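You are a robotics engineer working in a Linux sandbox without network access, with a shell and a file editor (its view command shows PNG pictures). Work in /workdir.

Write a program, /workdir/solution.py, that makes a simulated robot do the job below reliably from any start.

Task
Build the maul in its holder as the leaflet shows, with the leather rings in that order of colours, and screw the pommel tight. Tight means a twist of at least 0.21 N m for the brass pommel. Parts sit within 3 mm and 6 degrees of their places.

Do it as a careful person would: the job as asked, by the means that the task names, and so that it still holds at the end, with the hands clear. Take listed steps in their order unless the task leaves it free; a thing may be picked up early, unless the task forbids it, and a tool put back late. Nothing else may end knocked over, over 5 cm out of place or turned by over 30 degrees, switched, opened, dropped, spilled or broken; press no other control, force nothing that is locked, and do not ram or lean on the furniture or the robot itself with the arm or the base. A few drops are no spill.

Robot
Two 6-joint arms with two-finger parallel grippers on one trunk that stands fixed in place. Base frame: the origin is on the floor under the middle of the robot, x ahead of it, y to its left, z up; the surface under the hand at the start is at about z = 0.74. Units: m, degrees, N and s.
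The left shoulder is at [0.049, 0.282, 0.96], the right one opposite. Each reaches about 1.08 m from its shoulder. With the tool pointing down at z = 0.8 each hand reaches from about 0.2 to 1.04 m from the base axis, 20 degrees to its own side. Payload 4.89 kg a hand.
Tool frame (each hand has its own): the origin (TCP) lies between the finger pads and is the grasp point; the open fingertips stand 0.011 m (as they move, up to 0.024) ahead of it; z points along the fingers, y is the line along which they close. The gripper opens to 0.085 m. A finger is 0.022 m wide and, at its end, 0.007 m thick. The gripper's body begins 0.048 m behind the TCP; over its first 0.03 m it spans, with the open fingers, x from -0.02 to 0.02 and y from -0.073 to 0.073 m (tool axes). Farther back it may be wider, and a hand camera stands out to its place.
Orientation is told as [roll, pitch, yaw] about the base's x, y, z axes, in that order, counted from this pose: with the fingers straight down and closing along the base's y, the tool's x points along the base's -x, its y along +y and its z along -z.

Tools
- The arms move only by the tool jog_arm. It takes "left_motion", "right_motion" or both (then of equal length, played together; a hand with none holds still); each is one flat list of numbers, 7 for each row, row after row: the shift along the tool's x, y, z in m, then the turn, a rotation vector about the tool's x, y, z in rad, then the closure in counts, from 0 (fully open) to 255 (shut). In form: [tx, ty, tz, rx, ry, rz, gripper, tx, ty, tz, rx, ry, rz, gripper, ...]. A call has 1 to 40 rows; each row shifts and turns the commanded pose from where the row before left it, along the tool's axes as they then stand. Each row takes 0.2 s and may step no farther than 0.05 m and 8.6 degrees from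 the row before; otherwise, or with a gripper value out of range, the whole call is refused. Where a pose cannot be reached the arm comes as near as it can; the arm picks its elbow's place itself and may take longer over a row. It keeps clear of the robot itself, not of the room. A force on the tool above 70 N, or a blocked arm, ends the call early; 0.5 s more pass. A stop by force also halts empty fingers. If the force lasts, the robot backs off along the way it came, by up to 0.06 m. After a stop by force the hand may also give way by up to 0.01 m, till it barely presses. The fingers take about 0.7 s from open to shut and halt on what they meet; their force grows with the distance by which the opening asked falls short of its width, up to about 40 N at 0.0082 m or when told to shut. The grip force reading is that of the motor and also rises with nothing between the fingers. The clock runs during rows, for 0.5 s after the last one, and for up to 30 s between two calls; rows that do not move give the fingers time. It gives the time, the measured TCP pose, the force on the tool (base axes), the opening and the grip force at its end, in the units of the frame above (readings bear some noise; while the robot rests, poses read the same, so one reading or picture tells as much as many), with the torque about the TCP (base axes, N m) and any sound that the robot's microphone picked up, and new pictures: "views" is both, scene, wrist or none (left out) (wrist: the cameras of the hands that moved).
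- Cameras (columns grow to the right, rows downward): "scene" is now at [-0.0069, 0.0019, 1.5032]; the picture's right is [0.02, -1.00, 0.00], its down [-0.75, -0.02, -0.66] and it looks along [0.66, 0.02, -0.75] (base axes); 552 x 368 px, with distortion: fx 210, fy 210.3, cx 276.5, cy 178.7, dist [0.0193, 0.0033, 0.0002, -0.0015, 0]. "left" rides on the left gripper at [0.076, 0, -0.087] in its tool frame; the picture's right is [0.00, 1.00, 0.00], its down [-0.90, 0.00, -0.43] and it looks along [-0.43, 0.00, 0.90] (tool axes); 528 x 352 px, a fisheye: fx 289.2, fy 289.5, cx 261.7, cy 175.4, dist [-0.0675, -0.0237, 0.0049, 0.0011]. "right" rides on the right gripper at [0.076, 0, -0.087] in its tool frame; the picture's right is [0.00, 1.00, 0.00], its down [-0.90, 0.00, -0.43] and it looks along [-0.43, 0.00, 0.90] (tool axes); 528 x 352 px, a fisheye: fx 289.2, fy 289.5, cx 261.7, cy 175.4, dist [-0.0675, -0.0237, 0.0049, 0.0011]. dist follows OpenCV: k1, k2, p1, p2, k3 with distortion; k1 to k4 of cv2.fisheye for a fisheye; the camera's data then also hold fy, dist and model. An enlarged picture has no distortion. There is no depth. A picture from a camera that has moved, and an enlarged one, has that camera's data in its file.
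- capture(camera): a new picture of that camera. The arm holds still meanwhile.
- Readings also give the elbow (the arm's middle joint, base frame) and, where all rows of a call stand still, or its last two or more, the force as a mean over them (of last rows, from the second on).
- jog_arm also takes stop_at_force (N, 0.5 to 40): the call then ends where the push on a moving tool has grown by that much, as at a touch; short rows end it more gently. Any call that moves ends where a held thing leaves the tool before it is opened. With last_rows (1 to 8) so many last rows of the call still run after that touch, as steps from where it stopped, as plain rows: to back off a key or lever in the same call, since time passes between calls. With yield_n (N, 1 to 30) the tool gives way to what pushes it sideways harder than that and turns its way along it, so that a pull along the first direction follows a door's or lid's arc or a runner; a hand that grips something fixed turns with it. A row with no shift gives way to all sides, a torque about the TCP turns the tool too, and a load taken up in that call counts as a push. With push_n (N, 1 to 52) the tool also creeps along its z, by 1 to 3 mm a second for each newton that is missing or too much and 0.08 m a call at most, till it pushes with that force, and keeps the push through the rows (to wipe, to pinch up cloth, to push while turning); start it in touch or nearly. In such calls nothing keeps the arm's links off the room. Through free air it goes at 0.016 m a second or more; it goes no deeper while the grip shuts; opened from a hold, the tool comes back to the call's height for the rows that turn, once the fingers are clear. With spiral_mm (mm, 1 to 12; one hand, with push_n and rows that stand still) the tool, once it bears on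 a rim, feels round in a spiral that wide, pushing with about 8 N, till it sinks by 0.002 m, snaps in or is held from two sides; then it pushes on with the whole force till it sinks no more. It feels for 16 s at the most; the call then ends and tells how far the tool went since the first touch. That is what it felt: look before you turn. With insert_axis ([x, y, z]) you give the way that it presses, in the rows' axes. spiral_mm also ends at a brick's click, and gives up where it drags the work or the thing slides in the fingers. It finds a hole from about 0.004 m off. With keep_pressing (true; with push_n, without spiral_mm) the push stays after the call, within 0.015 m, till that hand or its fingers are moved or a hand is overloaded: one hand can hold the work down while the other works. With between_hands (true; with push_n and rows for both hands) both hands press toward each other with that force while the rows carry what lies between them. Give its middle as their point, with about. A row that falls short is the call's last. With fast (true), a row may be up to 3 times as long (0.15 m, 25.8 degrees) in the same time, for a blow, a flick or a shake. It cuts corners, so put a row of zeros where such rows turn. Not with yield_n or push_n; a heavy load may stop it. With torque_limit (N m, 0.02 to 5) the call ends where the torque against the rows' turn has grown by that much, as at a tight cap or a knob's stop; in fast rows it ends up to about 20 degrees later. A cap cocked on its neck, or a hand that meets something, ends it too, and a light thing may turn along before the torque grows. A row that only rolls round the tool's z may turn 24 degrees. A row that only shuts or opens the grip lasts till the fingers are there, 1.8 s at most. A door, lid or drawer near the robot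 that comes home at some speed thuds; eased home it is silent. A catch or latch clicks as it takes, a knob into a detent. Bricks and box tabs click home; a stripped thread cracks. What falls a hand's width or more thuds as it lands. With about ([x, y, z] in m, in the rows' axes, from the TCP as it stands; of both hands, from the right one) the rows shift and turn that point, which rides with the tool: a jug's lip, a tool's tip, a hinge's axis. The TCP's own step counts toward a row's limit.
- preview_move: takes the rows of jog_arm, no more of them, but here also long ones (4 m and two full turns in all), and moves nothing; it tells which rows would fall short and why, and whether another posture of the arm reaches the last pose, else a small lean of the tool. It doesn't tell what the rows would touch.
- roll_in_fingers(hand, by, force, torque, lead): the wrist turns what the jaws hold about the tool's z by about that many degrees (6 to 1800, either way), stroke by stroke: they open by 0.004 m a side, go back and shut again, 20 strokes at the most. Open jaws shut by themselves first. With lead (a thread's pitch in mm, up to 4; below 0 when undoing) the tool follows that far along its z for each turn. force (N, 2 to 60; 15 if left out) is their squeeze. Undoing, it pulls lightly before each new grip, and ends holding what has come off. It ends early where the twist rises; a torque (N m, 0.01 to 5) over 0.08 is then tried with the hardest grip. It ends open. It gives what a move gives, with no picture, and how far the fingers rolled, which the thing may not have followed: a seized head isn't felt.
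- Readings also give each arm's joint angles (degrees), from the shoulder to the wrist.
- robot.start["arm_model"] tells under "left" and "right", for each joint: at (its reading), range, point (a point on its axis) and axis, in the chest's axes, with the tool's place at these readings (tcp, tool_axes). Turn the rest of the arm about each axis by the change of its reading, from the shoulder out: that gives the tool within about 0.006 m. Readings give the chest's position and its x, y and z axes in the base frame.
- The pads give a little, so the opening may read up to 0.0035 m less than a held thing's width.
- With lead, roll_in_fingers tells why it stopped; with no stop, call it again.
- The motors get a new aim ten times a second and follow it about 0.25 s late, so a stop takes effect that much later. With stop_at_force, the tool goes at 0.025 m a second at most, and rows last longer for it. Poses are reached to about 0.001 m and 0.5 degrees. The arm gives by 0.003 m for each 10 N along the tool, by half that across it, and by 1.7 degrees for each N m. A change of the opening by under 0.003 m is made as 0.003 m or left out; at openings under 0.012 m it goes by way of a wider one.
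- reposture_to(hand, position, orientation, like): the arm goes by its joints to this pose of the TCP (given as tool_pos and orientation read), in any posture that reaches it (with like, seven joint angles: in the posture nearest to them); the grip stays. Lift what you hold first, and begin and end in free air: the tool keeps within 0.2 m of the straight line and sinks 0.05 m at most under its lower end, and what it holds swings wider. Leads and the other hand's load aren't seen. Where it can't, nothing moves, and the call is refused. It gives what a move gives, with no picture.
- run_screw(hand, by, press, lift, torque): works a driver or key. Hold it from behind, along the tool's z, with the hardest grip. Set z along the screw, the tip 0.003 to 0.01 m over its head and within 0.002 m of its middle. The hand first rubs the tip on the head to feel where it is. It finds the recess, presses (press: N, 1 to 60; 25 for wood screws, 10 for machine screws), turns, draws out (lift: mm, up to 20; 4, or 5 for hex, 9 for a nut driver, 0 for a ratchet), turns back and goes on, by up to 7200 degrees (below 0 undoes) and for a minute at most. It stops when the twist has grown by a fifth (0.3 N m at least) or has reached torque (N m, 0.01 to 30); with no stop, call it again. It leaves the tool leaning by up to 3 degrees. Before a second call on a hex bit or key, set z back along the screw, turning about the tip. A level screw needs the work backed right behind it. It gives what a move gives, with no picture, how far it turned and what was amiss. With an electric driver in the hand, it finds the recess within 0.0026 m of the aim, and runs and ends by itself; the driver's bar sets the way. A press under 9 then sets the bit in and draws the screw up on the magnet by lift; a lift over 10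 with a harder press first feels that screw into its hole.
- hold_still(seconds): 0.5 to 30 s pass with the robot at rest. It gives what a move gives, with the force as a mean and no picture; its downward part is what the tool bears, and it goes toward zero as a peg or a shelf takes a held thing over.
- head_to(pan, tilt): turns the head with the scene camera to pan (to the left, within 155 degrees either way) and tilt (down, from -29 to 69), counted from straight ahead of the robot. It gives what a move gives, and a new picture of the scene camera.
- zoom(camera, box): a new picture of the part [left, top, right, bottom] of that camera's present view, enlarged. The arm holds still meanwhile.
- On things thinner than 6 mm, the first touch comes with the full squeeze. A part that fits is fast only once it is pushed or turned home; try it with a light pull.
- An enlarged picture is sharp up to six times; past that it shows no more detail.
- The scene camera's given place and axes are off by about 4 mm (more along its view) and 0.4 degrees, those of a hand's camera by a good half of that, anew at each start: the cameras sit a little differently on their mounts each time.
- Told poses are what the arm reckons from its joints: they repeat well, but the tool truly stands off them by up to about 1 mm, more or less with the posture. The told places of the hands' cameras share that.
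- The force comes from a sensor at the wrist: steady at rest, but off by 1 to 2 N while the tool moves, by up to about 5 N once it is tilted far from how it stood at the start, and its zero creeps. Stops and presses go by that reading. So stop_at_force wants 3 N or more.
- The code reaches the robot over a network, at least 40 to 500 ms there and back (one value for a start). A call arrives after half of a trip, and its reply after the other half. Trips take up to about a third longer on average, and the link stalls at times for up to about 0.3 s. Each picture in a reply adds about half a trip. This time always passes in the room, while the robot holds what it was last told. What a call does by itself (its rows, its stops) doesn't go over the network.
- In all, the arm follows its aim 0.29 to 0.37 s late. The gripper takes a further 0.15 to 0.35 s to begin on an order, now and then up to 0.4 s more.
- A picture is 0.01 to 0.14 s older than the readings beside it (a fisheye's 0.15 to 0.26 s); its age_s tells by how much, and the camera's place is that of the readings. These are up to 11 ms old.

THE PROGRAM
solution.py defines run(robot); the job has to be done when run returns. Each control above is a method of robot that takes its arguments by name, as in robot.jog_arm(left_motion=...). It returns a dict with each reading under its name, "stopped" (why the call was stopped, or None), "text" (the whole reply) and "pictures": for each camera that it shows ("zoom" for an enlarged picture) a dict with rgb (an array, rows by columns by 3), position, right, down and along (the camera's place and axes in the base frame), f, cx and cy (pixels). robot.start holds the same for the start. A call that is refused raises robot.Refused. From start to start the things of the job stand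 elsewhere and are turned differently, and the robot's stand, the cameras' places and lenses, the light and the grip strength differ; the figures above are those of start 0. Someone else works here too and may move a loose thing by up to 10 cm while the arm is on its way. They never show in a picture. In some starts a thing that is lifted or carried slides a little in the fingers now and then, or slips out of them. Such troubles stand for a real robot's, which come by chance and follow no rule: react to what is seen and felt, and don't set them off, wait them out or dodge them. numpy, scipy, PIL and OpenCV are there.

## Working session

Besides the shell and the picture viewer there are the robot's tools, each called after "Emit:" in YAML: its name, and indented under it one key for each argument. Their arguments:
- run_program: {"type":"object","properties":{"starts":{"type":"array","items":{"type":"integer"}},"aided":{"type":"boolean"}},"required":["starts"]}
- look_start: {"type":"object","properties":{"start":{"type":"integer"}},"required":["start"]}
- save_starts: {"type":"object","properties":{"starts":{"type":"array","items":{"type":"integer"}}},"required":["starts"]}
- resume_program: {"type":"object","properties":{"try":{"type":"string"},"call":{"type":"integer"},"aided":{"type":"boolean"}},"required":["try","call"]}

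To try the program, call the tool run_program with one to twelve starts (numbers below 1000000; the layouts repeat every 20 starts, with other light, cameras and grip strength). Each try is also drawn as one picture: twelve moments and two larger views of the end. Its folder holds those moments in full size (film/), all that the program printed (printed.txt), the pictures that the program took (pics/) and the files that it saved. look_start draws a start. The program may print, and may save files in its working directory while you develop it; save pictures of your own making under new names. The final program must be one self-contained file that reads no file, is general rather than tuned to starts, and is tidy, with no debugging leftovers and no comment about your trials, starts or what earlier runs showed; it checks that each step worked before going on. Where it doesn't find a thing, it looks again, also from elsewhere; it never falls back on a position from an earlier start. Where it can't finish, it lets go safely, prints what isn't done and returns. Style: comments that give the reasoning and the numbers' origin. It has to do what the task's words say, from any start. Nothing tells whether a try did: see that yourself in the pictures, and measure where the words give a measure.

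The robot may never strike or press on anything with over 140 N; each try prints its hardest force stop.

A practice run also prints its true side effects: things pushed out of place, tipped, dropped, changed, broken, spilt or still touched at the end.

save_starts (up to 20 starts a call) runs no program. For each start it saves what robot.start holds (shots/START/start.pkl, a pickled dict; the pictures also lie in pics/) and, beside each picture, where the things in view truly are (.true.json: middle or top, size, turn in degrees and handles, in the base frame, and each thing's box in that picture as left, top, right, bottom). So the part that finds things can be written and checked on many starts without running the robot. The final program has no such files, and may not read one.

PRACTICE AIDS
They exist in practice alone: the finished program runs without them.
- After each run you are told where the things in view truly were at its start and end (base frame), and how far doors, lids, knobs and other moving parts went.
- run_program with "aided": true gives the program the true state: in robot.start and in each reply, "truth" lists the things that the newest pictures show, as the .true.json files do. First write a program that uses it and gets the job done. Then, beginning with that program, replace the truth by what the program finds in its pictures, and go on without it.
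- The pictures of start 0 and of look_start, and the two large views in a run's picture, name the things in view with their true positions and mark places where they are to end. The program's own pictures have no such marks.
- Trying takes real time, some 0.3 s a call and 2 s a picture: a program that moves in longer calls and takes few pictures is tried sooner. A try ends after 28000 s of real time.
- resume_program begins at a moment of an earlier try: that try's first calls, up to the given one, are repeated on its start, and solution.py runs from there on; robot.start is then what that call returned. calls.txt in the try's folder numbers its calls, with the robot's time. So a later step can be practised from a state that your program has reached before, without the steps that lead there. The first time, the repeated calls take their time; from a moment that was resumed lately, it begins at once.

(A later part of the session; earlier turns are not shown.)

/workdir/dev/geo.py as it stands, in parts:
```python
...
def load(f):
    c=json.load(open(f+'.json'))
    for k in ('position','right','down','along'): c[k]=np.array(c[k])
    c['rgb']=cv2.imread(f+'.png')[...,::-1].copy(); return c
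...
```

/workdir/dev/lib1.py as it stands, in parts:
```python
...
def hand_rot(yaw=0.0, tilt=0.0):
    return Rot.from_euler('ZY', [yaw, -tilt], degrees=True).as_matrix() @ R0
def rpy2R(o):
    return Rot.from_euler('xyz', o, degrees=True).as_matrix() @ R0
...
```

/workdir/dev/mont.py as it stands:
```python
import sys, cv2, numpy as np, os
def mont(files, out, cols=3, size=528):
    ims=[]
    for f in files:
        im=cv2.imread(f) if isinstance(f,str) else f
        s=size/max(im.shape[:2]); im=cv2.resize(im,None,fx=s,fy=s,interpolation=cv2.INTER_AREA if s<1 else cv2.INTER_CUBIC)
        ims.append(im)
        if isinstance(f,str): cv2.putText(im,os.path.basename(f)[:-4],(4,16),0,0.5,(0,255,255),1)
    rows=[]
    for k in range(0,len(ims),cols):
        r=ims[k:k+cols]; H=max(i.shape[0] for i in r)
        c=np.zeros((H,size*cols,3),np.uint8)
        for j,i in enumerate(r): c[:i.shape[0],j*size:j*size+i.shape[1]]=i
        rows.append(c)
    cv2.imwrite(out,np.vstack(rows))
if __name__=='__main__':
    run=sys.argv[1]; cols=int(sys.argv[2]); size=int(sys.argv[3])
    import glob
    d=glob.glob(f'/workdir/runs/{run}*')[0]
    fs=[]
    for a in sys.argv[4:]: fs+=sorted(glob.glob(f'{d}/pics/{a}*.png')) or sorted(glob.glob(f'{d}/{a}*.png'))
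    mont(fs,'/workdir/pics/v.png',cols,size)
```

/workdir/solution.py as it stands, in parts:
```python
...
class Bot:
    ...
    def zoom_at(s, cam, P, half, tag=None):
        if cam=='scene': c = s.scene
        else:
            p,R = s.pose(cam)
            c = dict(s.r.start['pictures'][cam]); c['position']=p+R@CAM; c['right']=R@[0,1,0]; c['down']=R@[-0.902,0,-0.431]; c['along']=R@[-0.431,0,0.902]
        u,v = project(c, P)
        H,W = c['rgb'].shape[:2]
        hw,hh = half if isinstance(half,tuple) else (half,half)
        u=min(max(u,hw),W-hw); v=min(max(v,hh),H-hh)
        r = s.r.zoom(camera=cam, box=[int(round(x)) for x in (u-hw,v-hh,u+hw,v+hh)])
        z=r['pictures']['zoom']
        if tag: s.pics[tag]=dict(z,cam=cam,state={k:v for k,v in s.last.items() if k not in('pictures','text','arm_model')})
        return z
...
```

View /workdir/pics/v.png

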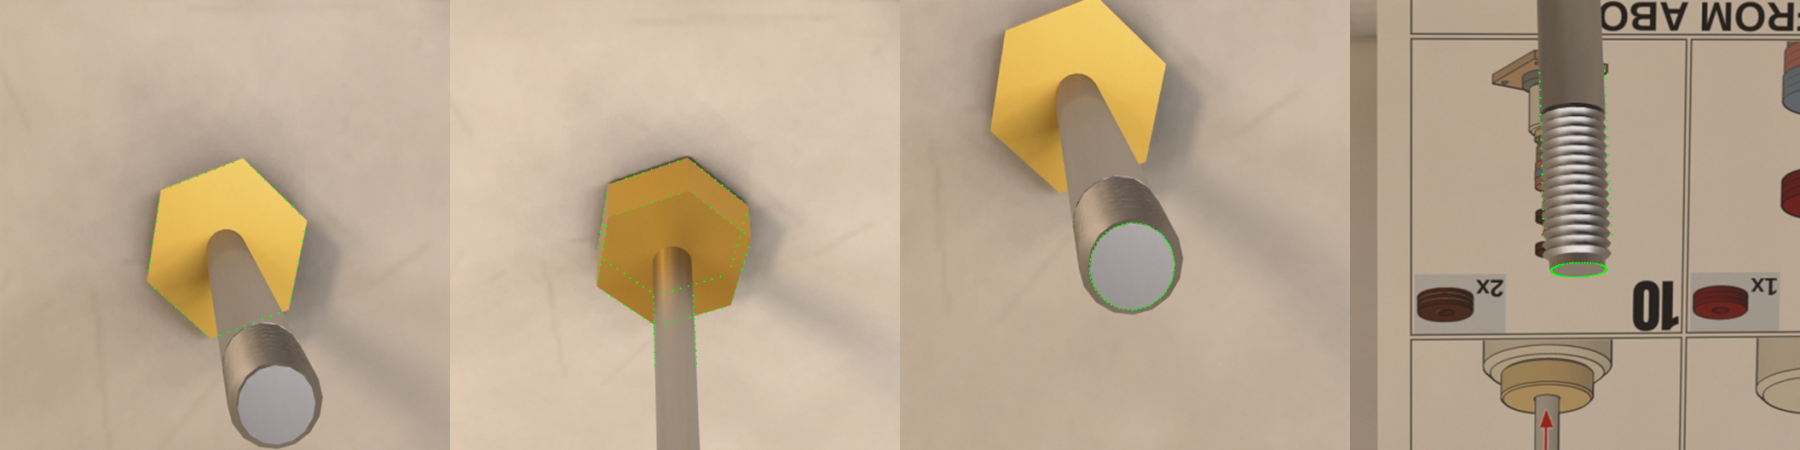

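```bash
cd /workdir; python3 - <<'EOF'
import sys,pickle; sys.path.insert(0,'dev')
from lib1 import *
np.set_printoptions(precision=2,suppress=True,linewidth=150)
for st in (9,0):
  d=pickle.load(open(f'runs/008_start{st}/pics.pkl','rb')); H=d['H']
  am=pickle.load(open(f'shots/{st}/start.pkl','rb'))['arm_model']
  for h,s in (('left',1),('right',-1)):
    m=am[h]
    def fk(q):
        R=np.eye(3); t=np.zeros(3)
        for a,p,ax,qq in zip(m['at'],m['point'],m['axis'],q):
            r=Rot.from_rotvec(np.radians(qq-a)*np.array(ax)).as_matrix(); t=t+R@(p-r@p); R=R@r
        return R@m['tcp']+t+[0,0,0.96]
    for i,(yaw,tilt,z,ox,oy) in enumerate([(0,0,0.99,0.03,0),(80,0,0.99,0.03,0),(-80,0,0.99,0.03,0),(0,0,1.15,0.0,0),(0,37,1.0,-0.15,0),(-s*45,37,1.0,-0.15,0),(0,-25,0.99,0.12,0),(0,0,0.99,0.0,0.12),(0,0,0.99,0.0,-0.12)]):
        R=hand_rot(yaw,tilt); o=Rot.from_euler('z',yaw,degrees=True).apply([ox,oy,0]); q=np.array([H[0]+o[0],H[1]+o[1],z])
        S=d[f'{h}_cal{i}']['state']
        if st==9 or h=='right': print(st,h,i,(S[h+'_tool_pos']-q)*1000,np.degrees(Rot.from_matrix(rpy2R(S[h+'_orientation'])@R.T).as_rotvec()),S[h+'_joint angles'],(fk(S[h+'_joint angles'])-S[h+'_tool_pos'])*1000)
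EOF
```

```text
9 left 0 [-0.5 -0.9 -0.4] [0. 0. 0.] [23.2, 27.8, 0.0, 77.6, 105.4, 90.0, 23.2] [0.17 0.31 0.19]
9 left 1 [-0.11 -0.64  0.1 ] [-0.12 -0.08  0.1 ] [21.6, 22.8, 0.0, 85.0, 107.9, 90.0, 101.8] [ 0.12  0.53 -0.01]
9 left 2 [-0.01 -0.86  0.1 ] [0.08 0.12 0.  ] [26.4, 27.6, 0.0, 77.9, 105.3, 90.0, -53.6] [-0.34 -0.26 -0.62]
9 left 3 [ 0.2 -0.6 -0.2] [-0.1 -0.1 -0.3] [24.2, 22.2, 0.0, 62.2, 84.6, 89.9, 23.9] [-0.03 -0.15  0.25]
9 left 4 [-0.2 -1.2 -0.9] [-0.  -0.1 -0.1] [41.1, 5.8, 0.0, 122.1, 157.6, 113.4, 34.8] [ 0.18  0.58 -0.45]
9 left 5 [ 0.27 -0.67 -0.8 ] [ 0.24 -0.1  -0.12] [7.9, -5.8, 0.0, 133.7, 158.9, 68.9, -31.4] [0.34 0.11 0.76]
9 left 6 [ 0.2 -0.5 -0.3] [ 0.09 -0.1  -0.24] [18.1, 60.3, 0.0, 18.1, 54.5, 82.6, 16.3] [-0.22  0.26 -0.32]
9 left 7 [ 0.  -1.   0.1] [-0.2  0.1 -0.2] [13.7, 16.4, 0.0, 93.8, 110.1, 89.8, 13.4] [-0.19 -0.2   0.04]
9 left 8 [-0.5 -0.6 -0.1] [-0.1  0.2 -0.3] [32.9, 35.1, 0.0, 66.0, 101.0, 89.8, 32.7] [0.   0.55 0.11]
9 right 0 [-0.8  0.3 -0.4] [0. 0. 0.] [27.8, 32.8, 0.0, 69.8, 102.6, 90.0, 27.8] [-0.16 -0.38  0.13]
9 right 1 [-0.31 -0.54 -0.2 ] [0.  0.  0.2] [30.8, 32.8, 0.0, 69.8, 102.6, 90.0, -49.4] [-0.18  0.04 -0.07]
9 right 2 [-0.61 -0.26 -0.1 ] [ 0.02 -0.1   0.  ] [26.5, 27.5, 0.0, 78.0, 105.6, 90.0, 106.6] [ 0.16 -0.33  0.5 ]
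9 right 3 [-0.6 -0.7 -0.4] [-0.1  0.3  0. ] [28.9, 28.4, 0.0, 53.0, 81.2, 89.9, 28.9] [-0.28  0.26  0.52]
9 right 4 [-0.7 -0.4 -0.9] [-0.08 -0.1  -0.06] [46.6, 11.9, 0.0, 114.0, 153.3, 116.1, 40.1] [-0.14 -0.12 -0.02]
9 right 5 [-1.13 -0.73 -0.7 ] [ 0.2  -0.09  0.06] [17.0, -0.2, 0.0, 129.5, 163.1, 73.4, -22.9] [0.42 0.32 0.39]
9 right 6 [-8.5 -4.3 -0.8] [ 0.95 -2.09  1.39] [22.0, 68.4, 0.0, 1.8, 48.9, 81.4, 18.8] [-0.16 -0.45  0.76]
9 right 7 [-11.   -7.3  -2.8] [ 1.02 -1.99  1.42] [37.0, 38.6, 0.0, 61.1, 102.0, 90.4, 35.6] [0.29 0.01 1.11]
9 right 8 [-6.1 -7.3 -6.5] [ 1.02 -1.99  1.42] [18.7, 18.4, 0.0, 92.8, 113.4, 89.6, 17.3] [ 0.33 -0.    0.05]
0 right 0 [-0.1  0.6  0.1] [0.1 0.  0.1] [26.0, 38.8, 0.0, 59.8, 98.7, 89.9, 25.9] [ 0.16 -0.14  0.64]
0 right 1 [-0.01  0.36  0.6 ] [ 0.   0.  -0.1] [28.9, 38.6, 0.0, 60.1, 98.7, 90.0, -51.0] [-0.04  0.12  0.22]
0 right 2 [-0.21  0.14  0.8 ] [ 0.03 -0.2  -0.  ] [24.8, 33.1, 0.0, 69.2, 102.5, 90.0, 104.8] [-0.28  0.32  0.05]
0 right 3 [-0.5 -0.3 -0.1] [-0.1  0.2 -0.2] [27.0, 35.7, 0.0, 41.5, 77.0, 90.0, 27.2] [ 0.58 -0.2  -0.34]
0 right 4 [0.6 0.5 0.1] [ 0.08 -0.   -0.14] [42.6, 15.5, 0.0, 109.5, 154.0, 114.1, 36.4] [-0.14  0.32 -0.06]
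0 right 5 [-0.33 -0.23 -0.8 ] [ 0.08 -0.2  -0.26] [15.3, 5.5, 0.0, 123.5, 162.4, 72.8, -24.3] [-0.32  0.34 -0.76]
0 right 6 [-27.6 -13.9   0.3] [ 2.98 -7.26  4.67] [21.0, 68.0, 0.0, 2.8, 54.4, 82.7, 14.6] [-0.72  0.63 -0.79]
0 right 7 [-37.2 -24.2  -8.4] [ 3.08 -7.29  4.57] [35.3, 36.6, 0.0, 67.1, 111.5, 91.4, 30.6] [-0.5   0.44  0.62]
0 right 8 [-16.4 -23.2 -20.1] [ 3.08 -7.29  4.57] [15.9, 20.2, 0.0, 94.4, 122.4, 88.8, 11.5] [ 0.14 -0.09 -0.36]
```

```bash
mkdir -p /workdir/src; cd /workdir; cat > src/a_head.py <<'EOF'
"""Build the stacked leather maul in its holder and screw the pommel tight.

The head camera finds the parts and whatever stands around them. A hand camera then measures
each part before it is gripped. The fits are close (0.4 mm a side), so each part is lined up by
comparing it with the rod, or the rod with the socket, within the same picture: errors of the
cameras' and the arms' told places cancel that way. Parts are led down to their seats, not dropped.

Lengths are in m and angles in degrees. A hand's pose is [x, y, z, yaw, tilt]; at a positive tilt
the fingers lean towards the yaw's direction and the camera hangs underneath.
"""
import itertools
from dataclasses import dataclass

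import cv2
import numpy as np
from scipy import ndimage
from scipy.optimize import least_squares
from scipy.spatial.transform import Rotation

# ---- The kit, measured in close-up pictures ----------------------------------------------------
TABLE = 0.74                                  # from the robot's data; refined at each part
PLATE_SIDE, PLATE_HEIGHT = 0.110, 0.012       # the holder's wooden plate
SOCKET_WIDTH, SOCKET_DEPTH, SOCKET_FLATS = 0.072, 0.011, 0.0368
FOOT_FLATS, FOOT_HEIGHT = 0.036, 0.012        # the rod's hexagonal brass foot
ROD_WIDTH, ROD_LENGTH, BORE = 0.010, 0.199, 0.0108
PITCH = 1.5                                   # mm, of the M10 thread
RING_HEIGHT = 0.0107
SIZE = {                                      # width, height
    "rod": (0.0416, ROD_LENGTH), "head": (0.054, 0.062), "ferrule": (0.039, 0.012),
    "black": (0.031, RING_HEIGHT), "brown": (0.034, RING_HEIGHT), "red": (0.036, RING_HEIGHT),
    "blue": (0.037, RING_HEIGHT), "pommel": (0.032, 0.024)}
# Steps 3 to 11 of the leaflet, from the bottom up. Step 2 is the rod, step 12 the pommel.
STACK = ["head", "ferrule", "black", "brown", "brown", "red", "blue", "red", "brown", "brown", "black"]

X, Y, Z = np.eye(3)


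class Trouble(Exception):
    """A step did not work out; the caller may try it again."""


def turn(axis, degrees):
    return Rotation.from_rotvec(np.radians(degrees) * np.asarray(axis, float)).as_matrix()


def angle_between(a, b):
    return np.degrees(Rotation.from_matrix(a.T @ b).magnitude())


def unit(v):
    return v / (np.linalg.norm(v, axis=-1, keepdims=True) + 1e-12)


def span(a, b):
    """Distance of two places as seen from above."""
    return float(np.hypot(a[0] - b[0], a[1] - b[1]))


def tool_axes(yaw, tilt, roll=0.0):
    return turn(Z, yaw) @ turn(Y, -tilt) @ turn(X, roll) @ np.diag([-1.0, 1.0, -1.0])


def fingertip(width):
    """How far the tips stand ahead of the TCP: they swing on links of 57 mm, 11 mm ahead when open."""
    return np.sqrt(0.05715 ** 2 - (width / 2 - 0.0056) ** 2) - 0.0327


EOF
cat > src/b_shapes.py <<'EOF'
# ---- Shapes: what a thing's edges are, about the middle of its underside -------------------------
def circle(width, z, n=48):
    a = np.linspace(0, 2 * np.pi, n + 1)
    return np.stack([width / 2 * np.cos(a), width / 2 * np.sin(a), np.full(n + 1, z)], 1)


def hexagon(flats, z):
    return circle(flats * 2 / np.sqrt(3), z, 6) @ turn(Z, 30).T


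def lathe(*profile):
    return np.vstack([circle(width, z) for width, z in profile])


def block(xs, ys, zs):
    return np.array(list(itertools.product(xs, ys, zs)), float)


@dataclass
class Shape:
    body: np.ndarray = None      # points whose hull gives the outline
    lines: tuple = ()            # further edges, on a face that looks up
    hollow: np.ndarray = None    # points whose hull holds no usable edges


def bored(kind, chamfer=0.0):
    width, height = SIZE[kind]
    rims = [circle(BORE, height)] + ([circle(width - 2 * chamfer, height)] if chamfer > 0.002 else [])
    return Shape(lathe((width, 0), (width, height - chamfer), (width - 2 * chamfer, height)), tuple(rims))


SHAPE = {kind: bored(kind) for kind in ("black", "brown", "red", "blue")}
SHAPE["head"] = bored("head", 0.0025)
SHAPE["ferrule"] = bored("ferrule", 0.001)
SHAPE["pommel"] = Shape(lathe((0.0315, 0), (0.0315, 0.016), (0.028, 0.0205), (0.020, 0.0232), (0.008, 0.024)))
SHAPE["rod"] = Shape(np.vstack([hexagon(FOOT_FLATS, 0), hexagon(FOOT_FLATS, FOOT_HEIGHT)]),
                     hollow=lathe((0.015, FOOT_HEIGHT), (0.022, ROD_LENGTH)))
SOCKET = Shape(lathe((SOCKET_WIDTH, 0), (SOCKET_WIDTH, SOCKET_DEPTH)), (hexagon(SOCKET_FLATS, SOCKET_DEPTH),))


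def rod_end(length):
    """So much of the rod's chamfered end, about the middle of its tip."""
    return Shape(lathe((0.008, 0), (0.0098, -0.001), (0.0098, -length)), (circle(0.008, 0),),
                 hollow=lathe((0.012, -length), (0.012, -length - 0.001)))


def pad_edges(width):
    """The edges of the finger pads that a hand's own camera sees against the room (tool axes).

    A pad is 22 mm wide and 6.5 mm thick, and its corners are rounded by 5 mm.
    """
    tip, lines = fingertip(width), []
    for side in (1, -1):
        inner, outer = side * width / 2, side * (width / 2 + 0.0065)
        lines += [[[0.005, inner, tip], [-0.005, inner, tip]],
                  [[-0.011, inner, tip - 0.007], [-0.011, inner, tip - 0.030]],
                  [[0.0101, inner + side * 0.001, tip - 0.0022], [0.0101, outer - side * 0.0005, tip - 0.0022]],
                  [[0.011, outer, tip - 0.0055], [0.011, outer, tip - 0.009]]]
    return Shape(lines=tuple(np.array(line) for line in lines))


EOF
cat > src/c_vision.py <<'EOF'
# ---- Measuring in pictures ----------------------------------------------------------------------
class View:
    """A picture with its camera; `axes` holds right, down and along as rows."""

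    def __init__(self, picture):
        self.rgb, self.position = picture["rgb"], np.array(picture["position"], float)
        u, _, v = np.linalg.svd([picture["right"], picture["down"], picture["along"]])
        self.axes = u @ v
        self.focal = np.array([picture["f"], picture.get("fy", picture["f"])])
        self.centre = np.array([picture["cx"], picture["cy"]])
        self.size = np.array(self.rgb.shape[1::-1])
        self.fisheye, self.dist = picture.get("model") == "fisheye", picture.get("dist")
        # Scaled by the bright parts, so that one threshold for edges suits any light.
        self.image = self.rgb.astype(np.float32) / np.float32(np.percentile(self.rgb, 85) + 10)

    def project(self, points):
        q = (points - self.position) @ self.axes.T
        flat = q[..., :2] / np.maximum(q[..., 2:], 1e-3)
        if self.dist is not None:
            r = np.linalg.norm(flat, axis=-1, keepdims=True) + 1e-9
            t = np.arctan(r) if self.fisheye else r
            flat = flat * t * (1 + self.dist[0] * t ** 2 + self.dist[1] * t ** 4) / r
        return self.centre + self.focal * flat

    def shows(self, pixels, margin=3):
        return np.all((pixels >= margin) & (pixels <= self.size - 1 - margin), axis=-1)

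    def pixel_size(self, point):
        return float((point - self.position) @ self.axes[2] / self.focal[0])

    def at_height(self, point, z):
        """The place at height z that shows at the same pixel as the point."""
        return self.position + (point - self.position) * (z - self.position[2]) / (point[2] - self.position[2])

    def across(self, point):
        """The level direction that lies across the line of sight to a point."""
        return unit(np.cross(Z, point - self.position))

    def cover(self, solids, margin=0):
        """Mask of the pixels that these convex solids (each a set of points) take up."""
        mask = np.zeros(self.rgb.shape[:2], np.uint8)
        for solid in solids:
            hull = cv2.convexHull(np.clip(self.project(solid), -1e4, 1e4).round().astype(np.int32))
            cv2.fillConvexPoly(mask, hull, 1)
            if margin:
                cv2.polylines(mask, [hull], True, 1, 2 * margin)
        return mask > 0


def sample(image, pixels):
    flat = pixels.astype(np.float32).reshape(len(pixels), -1, 2)
    values = cv2.remap(image, flat[..., 0], flat[..., 1], cv2.INTER_LINEAR, borderMode=cv2.BORDER_REPLICATE)
    return values.reshape(pixels.shape[:-1] + image.shape[2:])


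def edge_points(view, shape, place, axes, hidden):
    """Points on the shape's visible edges, in its own axes, and the edges' normals in the picture."""
    lines = []
    if shape.body is not None:
        hull = cv2.convexHull(view.project(place + shape.body @ axes.T).astype(np.float32), returnPoints=False)
        lines.append(shape.body[np.append(hull, hull[0])])
    if shape.body is None or (view.position - place) @ axes[:, 2] > shape.body[:, 2].max() + 0.005:
        lines += shape.lines
    drawn = [view.project(place + line @ axes.T) for line in lines]
    lengths = [np.append(0, np.cumsum(np.linalg.norm(np.diff(d, axis=0), axis=1))) for d in drawn]
    spacing = sum(length[-1] for length in lengths) / 200
    points, normals = [], []
    for line, pixels, length in zip(lines, drawn, lengths):
        at = np.arange(spacing / 2, length[-1], spacing)
        piece = np.searchsorted(length, at) - 1
        points.append(np.stack([np.interp(at, length, line[:, k]) for k in range(3)], 1))
        normals.append(unit(pixels[piece + 1] - pixels[piece])[:, ::-1] * [1, -1])
    points, normals = np.vstack(points), np.vstack(normals)
    pixels = view.project(place + points @ axes.T)
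    keep = view.shows(pixels)
    solids = list(hidden) + ([] if shape.hollow is None else [place + shape.hollow @ axes.T])
    column, row = pixels[keep].round().astype(int).T
    keep[keep] = ~view.cover(solids, 2)[row, column]
    return points[keep], normals[keep]


def nearest_edges(smooth, pixels, normals, reach):
    """For each pixel the clearest step in colour along its normal: how far off, and how clear (0 to 1)."""
    offsets = np.arange(-reach - 1.5, reach + 1.6, 0.5)
    beside = normals[:, None, None, ::-1] * [1, -1] * np.arange(-2, 3)[:, None]
    profile = sample(smooth, pixels[:, None, None] + normals[:, None, None] * offsets[:, None, None] + beside).mean(2)
    slope = np.linalg.norm(profile[:, 3:] - profile[:, :-3], axis=2) / 1.5
    offsets = offsets[2:-2][:slope.shape[1] - 2] + 0.25
    before, here, after = slope[:, :-2], slope[:, 1:-1], slope[:, 2:]
    peaks = (here > before) & (here >= after)
    best = np.argmax(peaks * here * np.exp(-(offsets / reach) ** 2), 1)
    before, here, after, found = (a[np.arange(len(best)), best] for a in (before, here, after, peaks))
    between = 0.25 * (before - after) / np.minimum(before - 2 * here + after, -1e-9)
    # Grain gives slopes up to about 0.01 a pixel; a real edge has 0.04 or more.
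    return offsets[best] + found * between, found * np.clip((here - 0.008) / 0.03, 0, 1)


@dataclass
class Fit:
    place: np.ndarray
    axes: np.ndarray
    support: float       # the share of the shape's visible edges that the picture bears out


def locate(view, shape, place, axes, shifts, turns=(), hidden=()):
    """Fit a shape to the edges in a picture, beginning at a guessed place and attitude.

    `shifts` and `turns` list (direction, how far the guess may be off). The first two shifts and
    the first turn are searched on a grid; then all are refined by robust least squares.
    """
    reach = np.array([r for _, r in [*shifts, *turns]], float)
    shift_axes = np.array([a for a, _ in shifts])
    turn_axes = np.array([a for a, _ in turns]).reshape(-1, 3)

    def posed(x):
        x = x * reach
        return place + x[:len(shifts)] @ shift_axes, turn(x[len(shifts):] @ turn_axes, 1) @ axes

    def drawn(x, points):
        p, a = posed(x)
        return view.project(p + points @ a.T)

    pixel = view.pixel_size(place)
    step = max(1.5, reach[:2].max() / pixel / 22)
    blurred = cv2.GaussianBlur(view.image, (0, 0), 0.7 * step)
    slopes = [cv2.Sobel(blurred, cv2.CV_32F, *d) * np.float32(step / 8) for d in ((1, 0), (0, 1))]
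    ticks = [np.linspace(-1, 1, 2 * int(np.ceil(r / pixel / step)) + 1) for r in reach[:2]]
    grid = np.array(list(itertools.product(*ticks)))
    sweep = 0
    if turns:
        lever = np.linalg.norm(np.vstack([shape.body] if shape.body is not None else shape.lines), axis=1).mean()
        sweep = min(8, int(np.radians(reach[len(shifts)]) * lever / pixel / step / 2))
    x, best = np.zeros(len(reach)), -1.0
    for share in np.arange(-sweep, sweep + 1) / max(sweep, 1):
        trial = np.zeros(len(reach))
        trial[len(shifts):len(shifts) + 1] = share
        p, a = posed(trial)
        points, normals = (v[::2] for v in edge_points(view, shape, p, a, hidden))
        if len(points) < 8:
            continue
        pixels = view.project(p + ((grid * reach[:2]) @ shift_axes[:2])[:, None] + points @ a.T)
        along = sum(sample(s, pixels) * n[:, None] for s, n in zip(slopes, normals.T))
        # The square root lets many faint edges count for more than a few strong ones of other things.
        score = (np.sqrt(np.minimum(np.linalg.norm(along, axis=2), 0.25)) * view.shows(pixels)).mean(1)
        if score.max() > best:
            best, trial[:2] = score.max(), grid[score.argmax()]
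            x = trial
    smooth = cv2.GaussianBlur(view.image, (0, 0), 0.9)
    for search in (2 * step + 2, step + 2, 3, 2.5):
        points, normals = edge_points(view, shape, *posed(x), hidden)
        if len(points) < 16:
            return Fit(place, axes, 0.0)
        pixels = drawn(x, points)
        offsets, clear = nearest_edges(smooth, pixels, normals, np.ceil(search))

        def misfit(x):
            return np.sum((drawn(x, points) - pixels) * normals, 1) - offsets

        x = least_squares(lambda x: np.append(clear * misfit(x), 2 * x), x, loss="soft_l1",
                          f_scale=max(0.5, search / 8), max_nfev=20).x
    close = np.abs(misfit(x)) < max(1.2, 0.00025 / pixel)
    return Fit(*posed(x), float(np.mean(close * (clear > 0.2))))


EOF
cat > src/d_arm.py <<'EOF'
# ---- An arm with its hand and camera --------------------------------------------------------------
class Link:
    """The line to the robot; it keeps the newest readings."""

    def __init__(self, robot):
        self.robot, self.readings = robot, dict(robot.start)

    def call(self, tool, **arguments):
        try:
            reply = getattr(self.robot, tool)(**arguments)
        except self.robot.Refused as refusal:
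            raise Trouble(f"{tool} was refused: {refusal}") from None
        self.readings.update(reply)
        return reply

    def zoom(self, name, camera, points, least):
        """An enlarged picture round the points; `least` is the width in pixels of the sharpest one."""
        pixels = camera.project(np.asarray(points))
        half = np.minimum(np.maximum(np.ptp(pixels, axis=0), least) / 2, camera.size / 2)
        middle = np.clip((pixels.min(0) + pixels.max(0)) / 2, half, camera.size - half)
        box = [int(round(v)) for v in (*(middle - half), *(middle + half))]
        return View(self.call("zoom", camera=name, box=box)["pictures"]["zoom"])


def stations(poses, step):
    """Poses along straight lines, no farther apart than `step` and 8 degrees (a row may turn 8.6)."""
    for a, b in zip(poses, poses[1:]):
        n = max(1, int(np.ceil(max(np.linalg.norm((b - a)[:3]) / step, np.linalg.norm((b - a)[3:]) / 8))))
        yield from (a + (b - a) * k / n for k in range(1, n + 1))


class Arm:
    def __init__(self, link, name):
        self.link, self.name, self.side = link, name, 1 if name == "left" else -1
        self.closure, self.aim_axes = 0, self.axes
        self.camera = View(link.readings["pictures"][name])
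        self.mount = (self.camera.position - self.position) @ self.axes, self.camera.axes @ self.axes
        self.camera_error = np.zeros(3)           # in the camera's own axes
        model = link.readings["arm_model"][name]
        chest, chest_axes = np.array(link.readings["chest position"]), np.array(link.readings["chest axes"])
        self.real = [k for k, axis in enumerate(model["axis"]) if any(axis)]    # one entry is a blank
        self.rest, self.limits = (np.array(model[key])[self.real] for key in ("at", "range"))
        self.pivots = chest + np.array(model["point"])[self.real] @ chest_axes
        self.hinges = unit(np.array(model["axis"])[self.real] @ chest_axes)
        self.rest_tool = self.position, self.axes

    def reading(self, key):
        return np.array(self.link.readings[f"{self.name}_{key}"], float)

    @property
    def position(self):
        return self.reading("tool_pos")

    @property
    def axes(self):
        roll, pitch, yaw = self.reading("orientation")
        return tool_axes(yaw, -pitch, roll)

    @property
    def pose(self):
        _, pitch, yaw = self.reading("orientation")
        return np.array([*self.position, yaw, -pitch])

    @property
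    def opening(self):
        return float(self.reading("grip_width"))

    @property
    def joints(self):
        return self.reading("joint angles")[self.real]

    def chain(self, joints):
        """The joints' pivots and axes and the tool's place and axes, for these joint angles."""
        steps = Rotation.from_rotvec(np.radians(joints - self.rest)[:, None] * self.hinges).as_matrix()
        turned, moved, pivots, hinges = np.eye(3), np.zeros(3), [], []
        for pivot, hinge, step in zip(self.pivots, self.hinges, steps):
            pivots.append(turned @ pivot + moved)
            hinges.append(turned @ hinge)
            turned, moved = turned @ step, moved + turned @ (pivot - step @ pivot)
        return np.array(pivots), np.array(hinges), turned @ self.rest_tool[0] + moved, turned @ self.rest_tool[1]

    def solve(self, pose, joints):
        """Joint angles for a pose, by Newton steps from the given ones; None if it is out of easy reach."""
        goal = tool_axes(*pose[3:])
        for _ in range(25):
            pivots, hinges, position, axes = self.chain(joints)
            error = np.append(pose[:3] - position, Rotation.from_matrix(goal @ axes.T).as_rotvec())
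            if np.abs(error).max() < 5e-4:
                # Keep off the stops, a stretched elbow and a straight wrist: the arm loses its way there.
                inside = np.all((joints > self.limits[:, 0] + 6) & (joints < self.limits[:, 1] - 6))
                return joints if inside and joints[2] > 14 and 20 < joints[4] < 160 else None
            jacobian = np.hstack([np.cross(hinges, position - pivots), hinges]).T
            step = np.degrees(np.linalg.solve(jacobian.T @ jacobian + 1e-5 * np.eye(6), jacobian.T @ error))
            joints = joints + step * min(1, 25 / np.abs(step).max())
        return None

    def jog(self, rows, **options):
        """Play rows of shifts and turns, and two still ones so that the arm is at rest for a picture."""
        rows = [[*row, self.closure] for row in [*rows, np.zeros(6), np.zeros(6)]]
        for first in range(0, len(rows), 40):
            motion = [float(v) for row in rows[first:first + 40] for v in row]
            reply = self.link.call("jog_arm", **{f"{self.name}_motion": motion}, **options)
            if reply["stopped"]:
                break
        # Rows count from the commanded attitude, which is not told: it is tracked, and drawn
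        # towards the readings, or set to them after the arm has been stopped or turned aside.
        off = Rotation.from_matrix(self.aim_axes.T @ self.axes).as_rotvec(degrees=True)
        self.aim_axes = self.aim_axes @ turn(off, 1.0 if np.linalg.norm(off) > 0.7 else 0.25)
        return reply["stopped"]

    def follow(self, poses, step=0.03, **options):
        """Move through the poses along straight lines, and make sure that the last was reached."""
        rows, position = [], self.position
        for pose in stations([self.pose, *poses], step):
            axes = tool_axes(*pose[3:])
            rows.append([*(pose[:3] - position) @ self.aim_axes,
                         *Rotation.from_matrix(self.aim_axes.T @ axes).as_rotvec()])
            position, self.aim_axes = pose[:3], axes
        stopped = self.jog(rows, **options)
        if stopped or np.linalg.norm(self.position - position) > 0.005:
            raise Trouble(f"the {self.name} arm fell short: {stopped or 'out of reach'}")

    def shift_to(self, goal, step=0.01, **options):
        """Move straight to a place without turning; gives the reason if that was cut short."""
        way = goal - self.position
        n = max(1, int(np.ceil(np.linalg.norm(way) / step)))
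        return self.jog([[*way @ self.aim_axes / n, 0, 0, 0]] * n, **options)

    def set_opening(self, width):
        self.closure = int(np.clip(round(255 * (1 - width / 0.085)), 0, 255))
        return self.jog([np.zeros(6)] * 4)

    def look(self, points):
        """An enlarged picture of these points by the hand's camera, with its place corrected."""
        self.camera.position = self.position + self.axes @ self.mount[0]
        self.camera.axes = self.mount[1] @ self.axes.T
        view = self.link.zoom(self.name, self.camera, points, 88)      # 528 / 6: sharp up to six times
        view.position = view.position + self.camera_error @ view.axes
        return view

    def fingers(self):
        """The two fingers, pads and links, as solids that hide things in a picture."""
        width, tip = self.opening, fingertip(self.opening)
        solids = []
        for side in (1, -1):
            inner = side * width / 2
            solids += [block((-0.012, 0.012), (inner, inner + side * 0.008), (tip + 0.001, tip - 0.04)),
                       block((-0.009, 0.009), (inner, inner + side * 0.015), (tip - 0.005, tip - 0.04)),
                       block((-0.018, 0.018), (inner, inner + side * 0.035), (tip - 0.036, -0.09))]
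        return [self.position + solid @ self.axes.T for solid in solids]

    def calibrate(self):
        """Find the camera's true place from where it sees the finger pads, at two openings."""
        errors = []
        for width in (0.065, 0.035):
            self.set_opening(width)
            shape = pad_edges(self.opening)
            corners = block((-0.02, 0.02), (-width / 2 - 0.014, width / 2 + 0.014), (-0.012, 0.03))
            view = self.look(self.position + corners @ self.axes.T)
            sight = unit(self.position + self.axes[:, 2] * 0.015 - view.position)
            level = self.axes[:, 1]
            fit = locate(view, shape, self.position, self.axes,
                         [(level, 0.007), (np.cross(sight, level), 0.007), (sight, 0.008)], [(sight, 0.3)])
            if fit.support > 0.55:
                errors.append(view.axes @ (self.position - fit.place))
        if len(errors) < 2 or np.linalg.norm(errors[0] - errors[1]) > 0.0015:
            raise Trouble(f"the {self.name} camera did not make out its fingers")
        self.camera_error = self.camera_error + np.mean(errors, axis=0)


EOF
cat > dev/dbg.py <<'EOF'

# ======== development only ========
import pickle, os, time
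np.set_printoptions(precision=2, suppress=True, linewidth=160)
_locate = locate; _N=[0]; _LOG=[]; _QUIET=[False]
def _name(shape):
    for k,v in SHAPE.items():
        if v is shape: return k
    return 'socket' if shape is SOCKET else 'pads' if shape.body is None else 'other'
def overlay(view, shape, fit, hidden, place=None, axes=None):
    im=np.ascontiguousarray(view.rgb[...,::-1]).copy()
    for p,a,col in ((place,axes,(255,0,255)),(fit.place,fit.axes,(0,255,0))):
        if p is None: continue
        pts,_=edge_points(view,shape,p,a,hidden)
        for u in view.project(p+pts@a.T)[::(4 if col[0] else 1)]: cv2.circle(im,tuple(int(round(x*8)) for x in u),7,col,-1,shift=3)
    return im
def locate(view, shape, place, axes, shifts, turns=(), hidden=()):
    fit=_locate(view, shape, place, axes, shifts, turns, hidden)
    if view.focal[0]>0 and view.position[2]<1.4:
        _N[0]+=1; n=_name(shape)
        print(f'   fit{_N[0]:03d} {n} sup {fit.support:.2f} at',fit.place*1000,'d',(fit.place-place)*1000,'rot',Rotation.from_matrix(fit.axes@axes.T).as_rotvec(degrees=True))
        cv2.imwrite(f'fit{_N[0]:03d}_{n}.jpg',overlay(view,shape,fit,hidden,place,axes),[cv2.IMWRITE_JPEG_QUALITY,88])
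        v=dict(view.__dict__); v.pop('image'); v['rgb']=cv2.imencode('.png',v['rgb'])[1]
        with open('fits.pkl','ab') as f: pickle.dump((_N[0],n,v,dict(shape.__dict__),place,axes,shifts,turns,list(hidden),dict(fit.__dict__)),f)
    return fit
_call=Link.call; _C=[0]
def _logged(self, tool, **kw):
    r=_call(self, tool, **kw); _C[0]+=1
    if tool not in('zoom','capture'):
        h='left' if 'left_motion' in kw or kw.get('hand')=='left' else 'right'
        extra={k:v for k,v in kw.items() if 'motion' not in k}
        known=('time_s','left','right','chest','head pan','truth')
        more=[l for l in r['text'].split('\n') if not l.startswith(known)]
        print(f"#{_C[0]} {r.get('time_s')} {tool[:4]} {h[0]}",np.array(r[h+'_tool_pos'])*1000,r[h+'_orientation'],'F',r.get(h+'_mean force',r[h+'_wrist_force']),'T',r[h+'_ft_torque'],'w',r[h+'_grip_width'],r[h+'_finger_force'],extra or '',r['stopped'] or '',more or '')
    return r
Link.call=_logged
def truth(link,name):
    t=link.readings['truth']; t=t['things'] if isinstance(t,dict) else t
    return [x for x in t if name in x['name']]
EOF
cat > dev/e6.py <<'EOF'
def P(p,yaw,tilt): return np.array([*p,yaw,tilt],float)
def hexyaw(a): return (np.degrees(np.arctan2(a[1,0],a[0,0]))+30)%60-30
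def run(robot):
    L=Link(robot); l,r=Arm(L,'left'),Arm(L,'right')
    rod=np.array(truth(L,'rod')[0]['centre']); rod[2]=TABLE
    H=np.array([0.65,0.03,0.752])
    for a in (l,r):
        a.follow([P([0.52,a.side*0.44,1.12],0,0)]); a.calibrate(); print(a.camera_error*1000)
    a=l
    a.follow([P(H+[0.02,0,0.25],0,0)])
    v=a.look(H+SOCKET.body*1.3)
    s=locate(v,SOCKET,H,np.eye(3),[(X,.012),(Y,.012),(Z,.003)],[(Z,30)]); H=s.place
    a.set_opening(0.04)
    a.follow([P(rod+[0,0,0.25],0,0)])
    v=a.look(rod+lathe((0.07,0),(0.07,0.012)))
    f=locate(v,SHAPE['rod'],rod,np.eye(3),[(X,.012),(Y,.012),(Z,.002)],[(Z,30)])
    tip=f.place+Z*ROD_LENGTH
    v=a.look(tip+lathe((0.025,0),(0.025,-0.03)))
    t=locate(v,rod_end(0.03),tip,np.eye(3),[(X,.003),(Y,.003),(Z,.002)])
    a.follow([P(f.place+Z*(ROD_LENGTH-0.02),0,0)],step=0.02,stop_at_force=8)
    a.set_opening(0)
    inhand=(f.place-a.position)@a.axes; inax=a.axes.T@f.axes
    a.shift_to(a.position+Z*0.08,0.02)
    dyaw=(hexyaw(s.axes)-hexyaw(f.axes)+30)%60-30
    Q=tool_axes(dyaw,0)
    a.follow([P(H+Z*0.08-Q@inhand,dyaw,0),P(H+Z*0.022-Q@inhand,dyaw,0)])
    for k in range(3):
        v=a.look(H+SOCKET.body*1.15)
        f=locate(v,SHAPE['rod'],a.position+a.axes@inhand,a.axes@inax,[(X,.005),(Y,.005),(Z,.005)],[(Z,4)])
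        inhand=(f.place-a.position)@a.axes; inax=a.axes.T@f.axes
        s=locate(v,Shape(SOCKET.body),H,s.axes,[(X,.003),(Y,.003),(Z,.001)],hidden=[f.place+SHAPE['rod'].body*1.1@f.axes.T,f.place+SHAPE['rod'].hollow@f.axes.T]+a.fingers())
        off=s.place-f.place; print('off',off*1000,hexyaw(f.axes),hexyaw(s.axes))
        a.shift_to(a.position+[off[0],off[1],-0.003])
    z0=a.position[2]
    a.shift_to(a.position+Z*(off[2]+0.003-0.003),0.001,stop_at_force=4)
    print('sank',z0-a.position[2],off[2])
    a.set_opening(0.03)
    a.shift_to(a.position+Z*0.08)
    L.call('capture',camera='scene'); print(truth(L,'rod'))
EOF
cat src/[a-d]_*.py dev/dbg.py dev/e6.py > solution.py
```

```text
(no output)
```

Emit:
run_program:
  starts: [0]
  aided: true

```text
start 0: the program ran to its end; ended at 51 s after 30 calls; force stops 0; side effects: none; picture: runs/009_start0/film.png
truly, at the start (base frame, m): core rod middle [0.671, 0.141, 0.84], turned -3.0 degrees; maul head middle [0.557, 0.194, 0.771], turned -12.0 degrees; brass ferrule middle [0.684, -0.113, 0.746], turned 171.0 degrees; leather ring middle [0.607, -0.087, 0.745], turned -33.0 degrees; leather ring middle [0.525, -0.035, 0.745], turned -28.0 degrees; leather ring middle [0.587, -0.174, 0.745], turned -97.0 degrees; leather ring middle [0.64, 0.242, 0.745], turned 89.0 degrees; leather ring middle [0.75, -0.012, 0.745], turned -103.0 degrees; leather ring middle [0.465, 0.081, 0.745], turned -145.0 degrees; leather ring middle [0.739, -0.236, 0.745], turned -126.0 degrees; leather ring middle [0.659, -0.257, 0.745], turned 123.0 degrees; leather ring middle [0.488, 0.218, 0.745], turned 24.0 degrees; brass pommel middle [0.648, -0.189, 0.752], turned 16.0 degrees; pony jaw middle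 [0.558, -0.389, 0.831], turned -90.0 degrees; silver concho middle [0.705, 0.332, 0.762], turned 90.0 degrees; pony jaw middle [0.48, -0.389, 0.831], turned -90.0 degrees
truly, at the end (base frame, m): core rod middle [0.65, 0.03, 0.852], turned -30.0 degrees; maul head middle [0.557, 0.194, 0.771], turned -12.0 degrees; brass ferrule middle [0.684, -0.113, 0.746], turned 171.0 degrees; leather ring middle [0.607, -0.087, 0.745], turned -33.0 degrees; leather ring middle [0.525, -0.035, 0.745], turned -28.0 degrees; leather ring middle [0.587, -0.174, 0.745], turned -97.0 degrees; leather ring middle [0.64, 0.242, 0.745], turned 89.0 degrees; leather ring middle [0.75, -0.012, 0.745], turned -103.0 degrees; leather ring middle [0.465, 0.081, 0.745], turned -145.0 degrees; leather ring middle [0.739, -0.236, 0.745], turned -126.0 degrees; leather ring middle [0.659, -0.257, 0.745], turned 123.0 degrees; leather ring middle [0.488, 0.218, 0.745], turned 24.0 degrees; brass pommel middle [0.648, -0.189, 0.752], turned 16.0 degrees; pony jaw middle [0.558, -0.389, 0.831], turned -90.0 degrees; pony jaw middle [0.48, -0.389, 0.831], turned -90.0 degrees; maul leaflet middle [0.895, 0.022, 0.873], turned -89.0 degrees
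9.86 141.18 941.05] d [-3.52  0.17  0.33] rot [0. 0. 0.]
#17 29.8 jog_ l [673.  141.3 920.5] [-0.1, 0.1, 0.1] F [0.4, -0.78, 0.97] T [0.11, 0.09, 0.01] w 0.0405 0.0 {'stop_at_force': 8}  
#18 32.3 jog_ l [673.  141.3 920.5] [-0.1, 0.1, 0.2] F [0.51, -0.73, 1.04] T [0.1, 0.06, 0.01] w 0.0099 39.6   
#19 34.2 jog_ l [ 673.   141.5 1000.5] [-0.1, 0.1, 0.1] F [0.11, -0.71, -1.82] T [0.12, 0.04, -0.01] w 0.0099 39.3   
#20 36.5 jog_ l [650.8  31.3 952.9] [0.2, 0.1, -27.5] F [1.0, -0.22, -2.27] T [0.04, 0.07, 0.01] w 0.0099 39.8   
   fit008 rod sup 1.00 at [649.71  32.73 773.72] d [-1.73  1.03 -0.4 ] rot [ 0.    0.   -0.03]
   fit009 other sup 0.97 at [651.07  30.54 752.22] d [ 0.13 -0.35  0.01] rot [0. 0. 0.]
off [  1.36  -2.19 -21.51] -0.17442834807996732 0.03733965465228195
#22 38.2 jog_ l [651.8  28.4 949.8] [0.2, 0.1, -27.5] F [0.6, -0.29, -1.72] T [0.05, 0.03, 0.0] w 0.0099 39.8   
   fit010 rod sup 0.99 at [650.56  29.95 770.84] d [-0.15  0.12  0.21] rot [-0.    0.   -0.07]
   fit011 other sup 0.95 at [650.87  30.61 751.97] d [-0.06 -0.28 -0.24] rot [0. 0. 0.]
off [  0.31   0.67 -18.87] -0.24395568444307258 0.03733965465228195
#24 40.0 jog_ l [651.9  29.4 946.5] [0.2, 0.1, -27.5] F [0.66, -0.26, -1.85] T [0.02, 0.11, 0.01] w 0.0099 39.4   
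   fit012 rod sup 0.98 at [650.62  30.62 767.22] d [-0.04 -0.32 -0.32] rot [-0.   -0.    0.01]
   fit013 other sup 0.97 at [650.86  30.2  751.85] d [-0.07 -0.69 -0.36] rot [0. 0. 0.]
off [  0.25  -0.43 -15.37] -0.23460206104616788 0.03733965465228195
#26 41.7 jog_ l [652.1  28.5 943.8] [0.2, 0.1, -27.5] F [0.79, 0.13, -1.19] T [-0.04, 0.12, 0.01] w 0.0099 40.3   
#27 45.4 jog_ l [652.3  28.8 932.6] [0.2, 0.1, -27.5] F [1.2, 0.1, -1.4] T [-0.03, 0.18, 0.01] w 0.0099 40.3 {'stop_at_force': 4} stopped in row 15 (left hand): the force on the tool changed by as much as was asked; the commanded pose now lies on the row's line, as far along as the tool got ["stopped in row 15 (left hand): the force on the tool changed by as much as was asked; the commanded pose now lies on the row's line, as far along as the tool got"]
sank 0.011199999999999988 -0.01537148442061298
#28 47.7 jog_ l [652.3  28.7 932.7] [0.2, 0.1, -27.5] F [1.23, 0.08, 0.7] T [0.0, 0.19, 0.02] w 0.0299 0.0   
#29 50.4 jog_ l [ 652.3   29.1 1012.8] [0.2, 0.1, -27.5] F [0.72, -0.33, 0.36] T [0.06, 0.12, -0.02] w 0.0299 0.0   
[{'name': 'core rod', 'centre': [0.65, 0.03, 0.852], 'size': [0.042, 0.036, 0.199], 'yaw': -30.0, 'tilt': 0, 'foot_top_z': [0.752, 0.951]}]
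```

```bash
cd /workdir; cat $(ls -d runs/* | tail -1)/printed.txt | head -24; python3 dev/mont.py 009 4 400 fit
```

```text
#1 2.7 jog_ l [ 520.4  440.1 1120.6] [-0.1, -0.1, 0.2] F [0.15, -0.08, 0.8] T [0.05, 0.04, 0.0] w 0.0851 0.0   
#2 5.2 jog_ l [ 520.5  440.  1120.6] [-0.1, -0.1, 0.2] F [0.43, -0.4, 0.74] T [0.07, 0.04, 0.0] w 0.0651 0.0   
   fit001 pads sup 0.99 at [ 517.68  440.04 1121.17] d [-2.82  0.04  0.57] rot [ 0.08  0.   -0.11]
#4 8.0 jog_ l [ 520.5  440.  1120.6] [-0.1, -0.1, 0.2] F [0.4, -0.4, 0.68] T [0.07, 0.05, -0.01] w 0.0352 0.0   
   fit002 pads sup 0.98 at [ 517.64  440.04 1121.39] d [-2.86  0.04  0.79] rot [ 0.05  0.   -0.07]
[-0.05  2.27  1.84]
#6 10.8 jog_ r [ 519.7 -440.4 1119.7] [-0.2, -0.1, 0.1] F [-0.63, -0.37, -0.1] T [0.07, -0.06, 0.0] w 0.0851 0.0   
#7 13.1 jog_ r [ 519.8 -440.3 1119.6] [-0.2, -0.1, 0.1] F [-0.35, -0.28, -0.18] T [0.1, -0.01, 0.01] w 0.0651 0.1   
   fit003 pads sup 1.00 at [ 519.26 -439.51 1121.65] d [-0.54  0.79  2.05] rot [ 0.07  0.   -0.1 ]
#9 15.7 jog_ r [ 519.8 -440.3 1119.6] [-0.2, -0.1, 0.1] F [-0.39, -0.28, -0.18] T [0.09, -0.05, 0.01] w 0.0352 0.1   
   fit004 pads sup 1.00 at [ 519.33 -439.49 1121.51] d [-0.47  0.81  1.91] rot [ 0.08  0.   -0.11]
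[-0.79 -0.4   2.01]
#11 20.3 jog_ l [ 669.3   29.3 1001. ] [0.1, 0.1, -0.3] F [1.27, -0.37, 0.21] T [-0.07, 0.18, 0.0] w 0.0352 0.1   
   fit005 socket sup 0.96 at [650.93  30.89 752.2 ] d [0.93 0.89 0.2 ] rot [0.   0.   0.04]
#13 23.1 jog_ l [ 669.3   29.5 1001.2] [0.1, 0.1, -0.3] F [1.22, 0.49, -0.24] T [-0.09, 0.17, 0.0] w 0.0405 0.0   
#14 25.0 jog_ l [670.7 141.6 990.2] [-0.1, 0.1, 0.2] F [0.62, -0.4, 0.28] T [0.09, 0.09, 0.0] w 0.0405 0.0   
   fit006 rod sup 0.86 at [673.38 141.02 741.72] d [2.38 0.02 1.72] rot [ 0.    0.   27.56]
   fit007 other sup 0.81 at [669.86 141.18 941.05] d [-3.52  0.17  0.33] rot [0. 0. 0.]
#17 29.8 jog_ l [673.  141.3 920.5] [-0.1, 0.1, 0.1] F [0.4, -0.78, 0.97] T [0.11, 0.09, 0.01] w 0.0405 0.0 {'stop_at_force': 8}  
#18 32.3 jog_ l [673.  141.3 920.5] [-0.1, 0.1, 0.2] F [0.51, -0.73, 1.04] T [0.1, 0.06, 0.01] w 0.0099 39.6   
#19 34.2 jog_ l [ 673.   141.5 1000.5] [-0.1, 0.1, 0.1] F [0.11, -0.71, -1.82] T [0.12, 0.04, -0.01] w 0.0099 39.3   
#20 36.5 jog_ l [650.8  31.3 952.9] [0.2, 0.1, -27.5] F [1.0, -0.22, -2.27] T [0.04, 0.07, 0.01] w 0.0099 39.8   
   fit008 rod sup 1.00 at [649.71  32.73 773.72] d [-1.73  1.03 -0.4 ] rot [ 0.    0.   -0.03]
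   fit009 other sup 0.97 at [651.07  30.54 752.22] d [ 0.13 -0.35  0.01] rot [0. 0. 0.]Traceback (most recent call last):
  File "/workdir/dev/mont.py", line 22, in <module>
    mont(fs,'/workdir/pics/v.png',cols,size)
    ~~~~^^^^^^^^^^^^^^^^^^^^^^^^^^^^^^^^^^^^
  File "/workdir/dev/mont.py", line 15, in mont
    cv2.imwrite(out,np.vstack(rows))
                    ~~~~~~~~~^^^^^^
    return _nx.concatenate(arrs, 0, dtype=dtype, casting=casting)
           ~~~~~~~~~~~~~~~^^^^^^^^^^^^^^^^^^^^^^^^^^^^^^^^^^^^^^^
ValueError: need at least one array to concatenate
```

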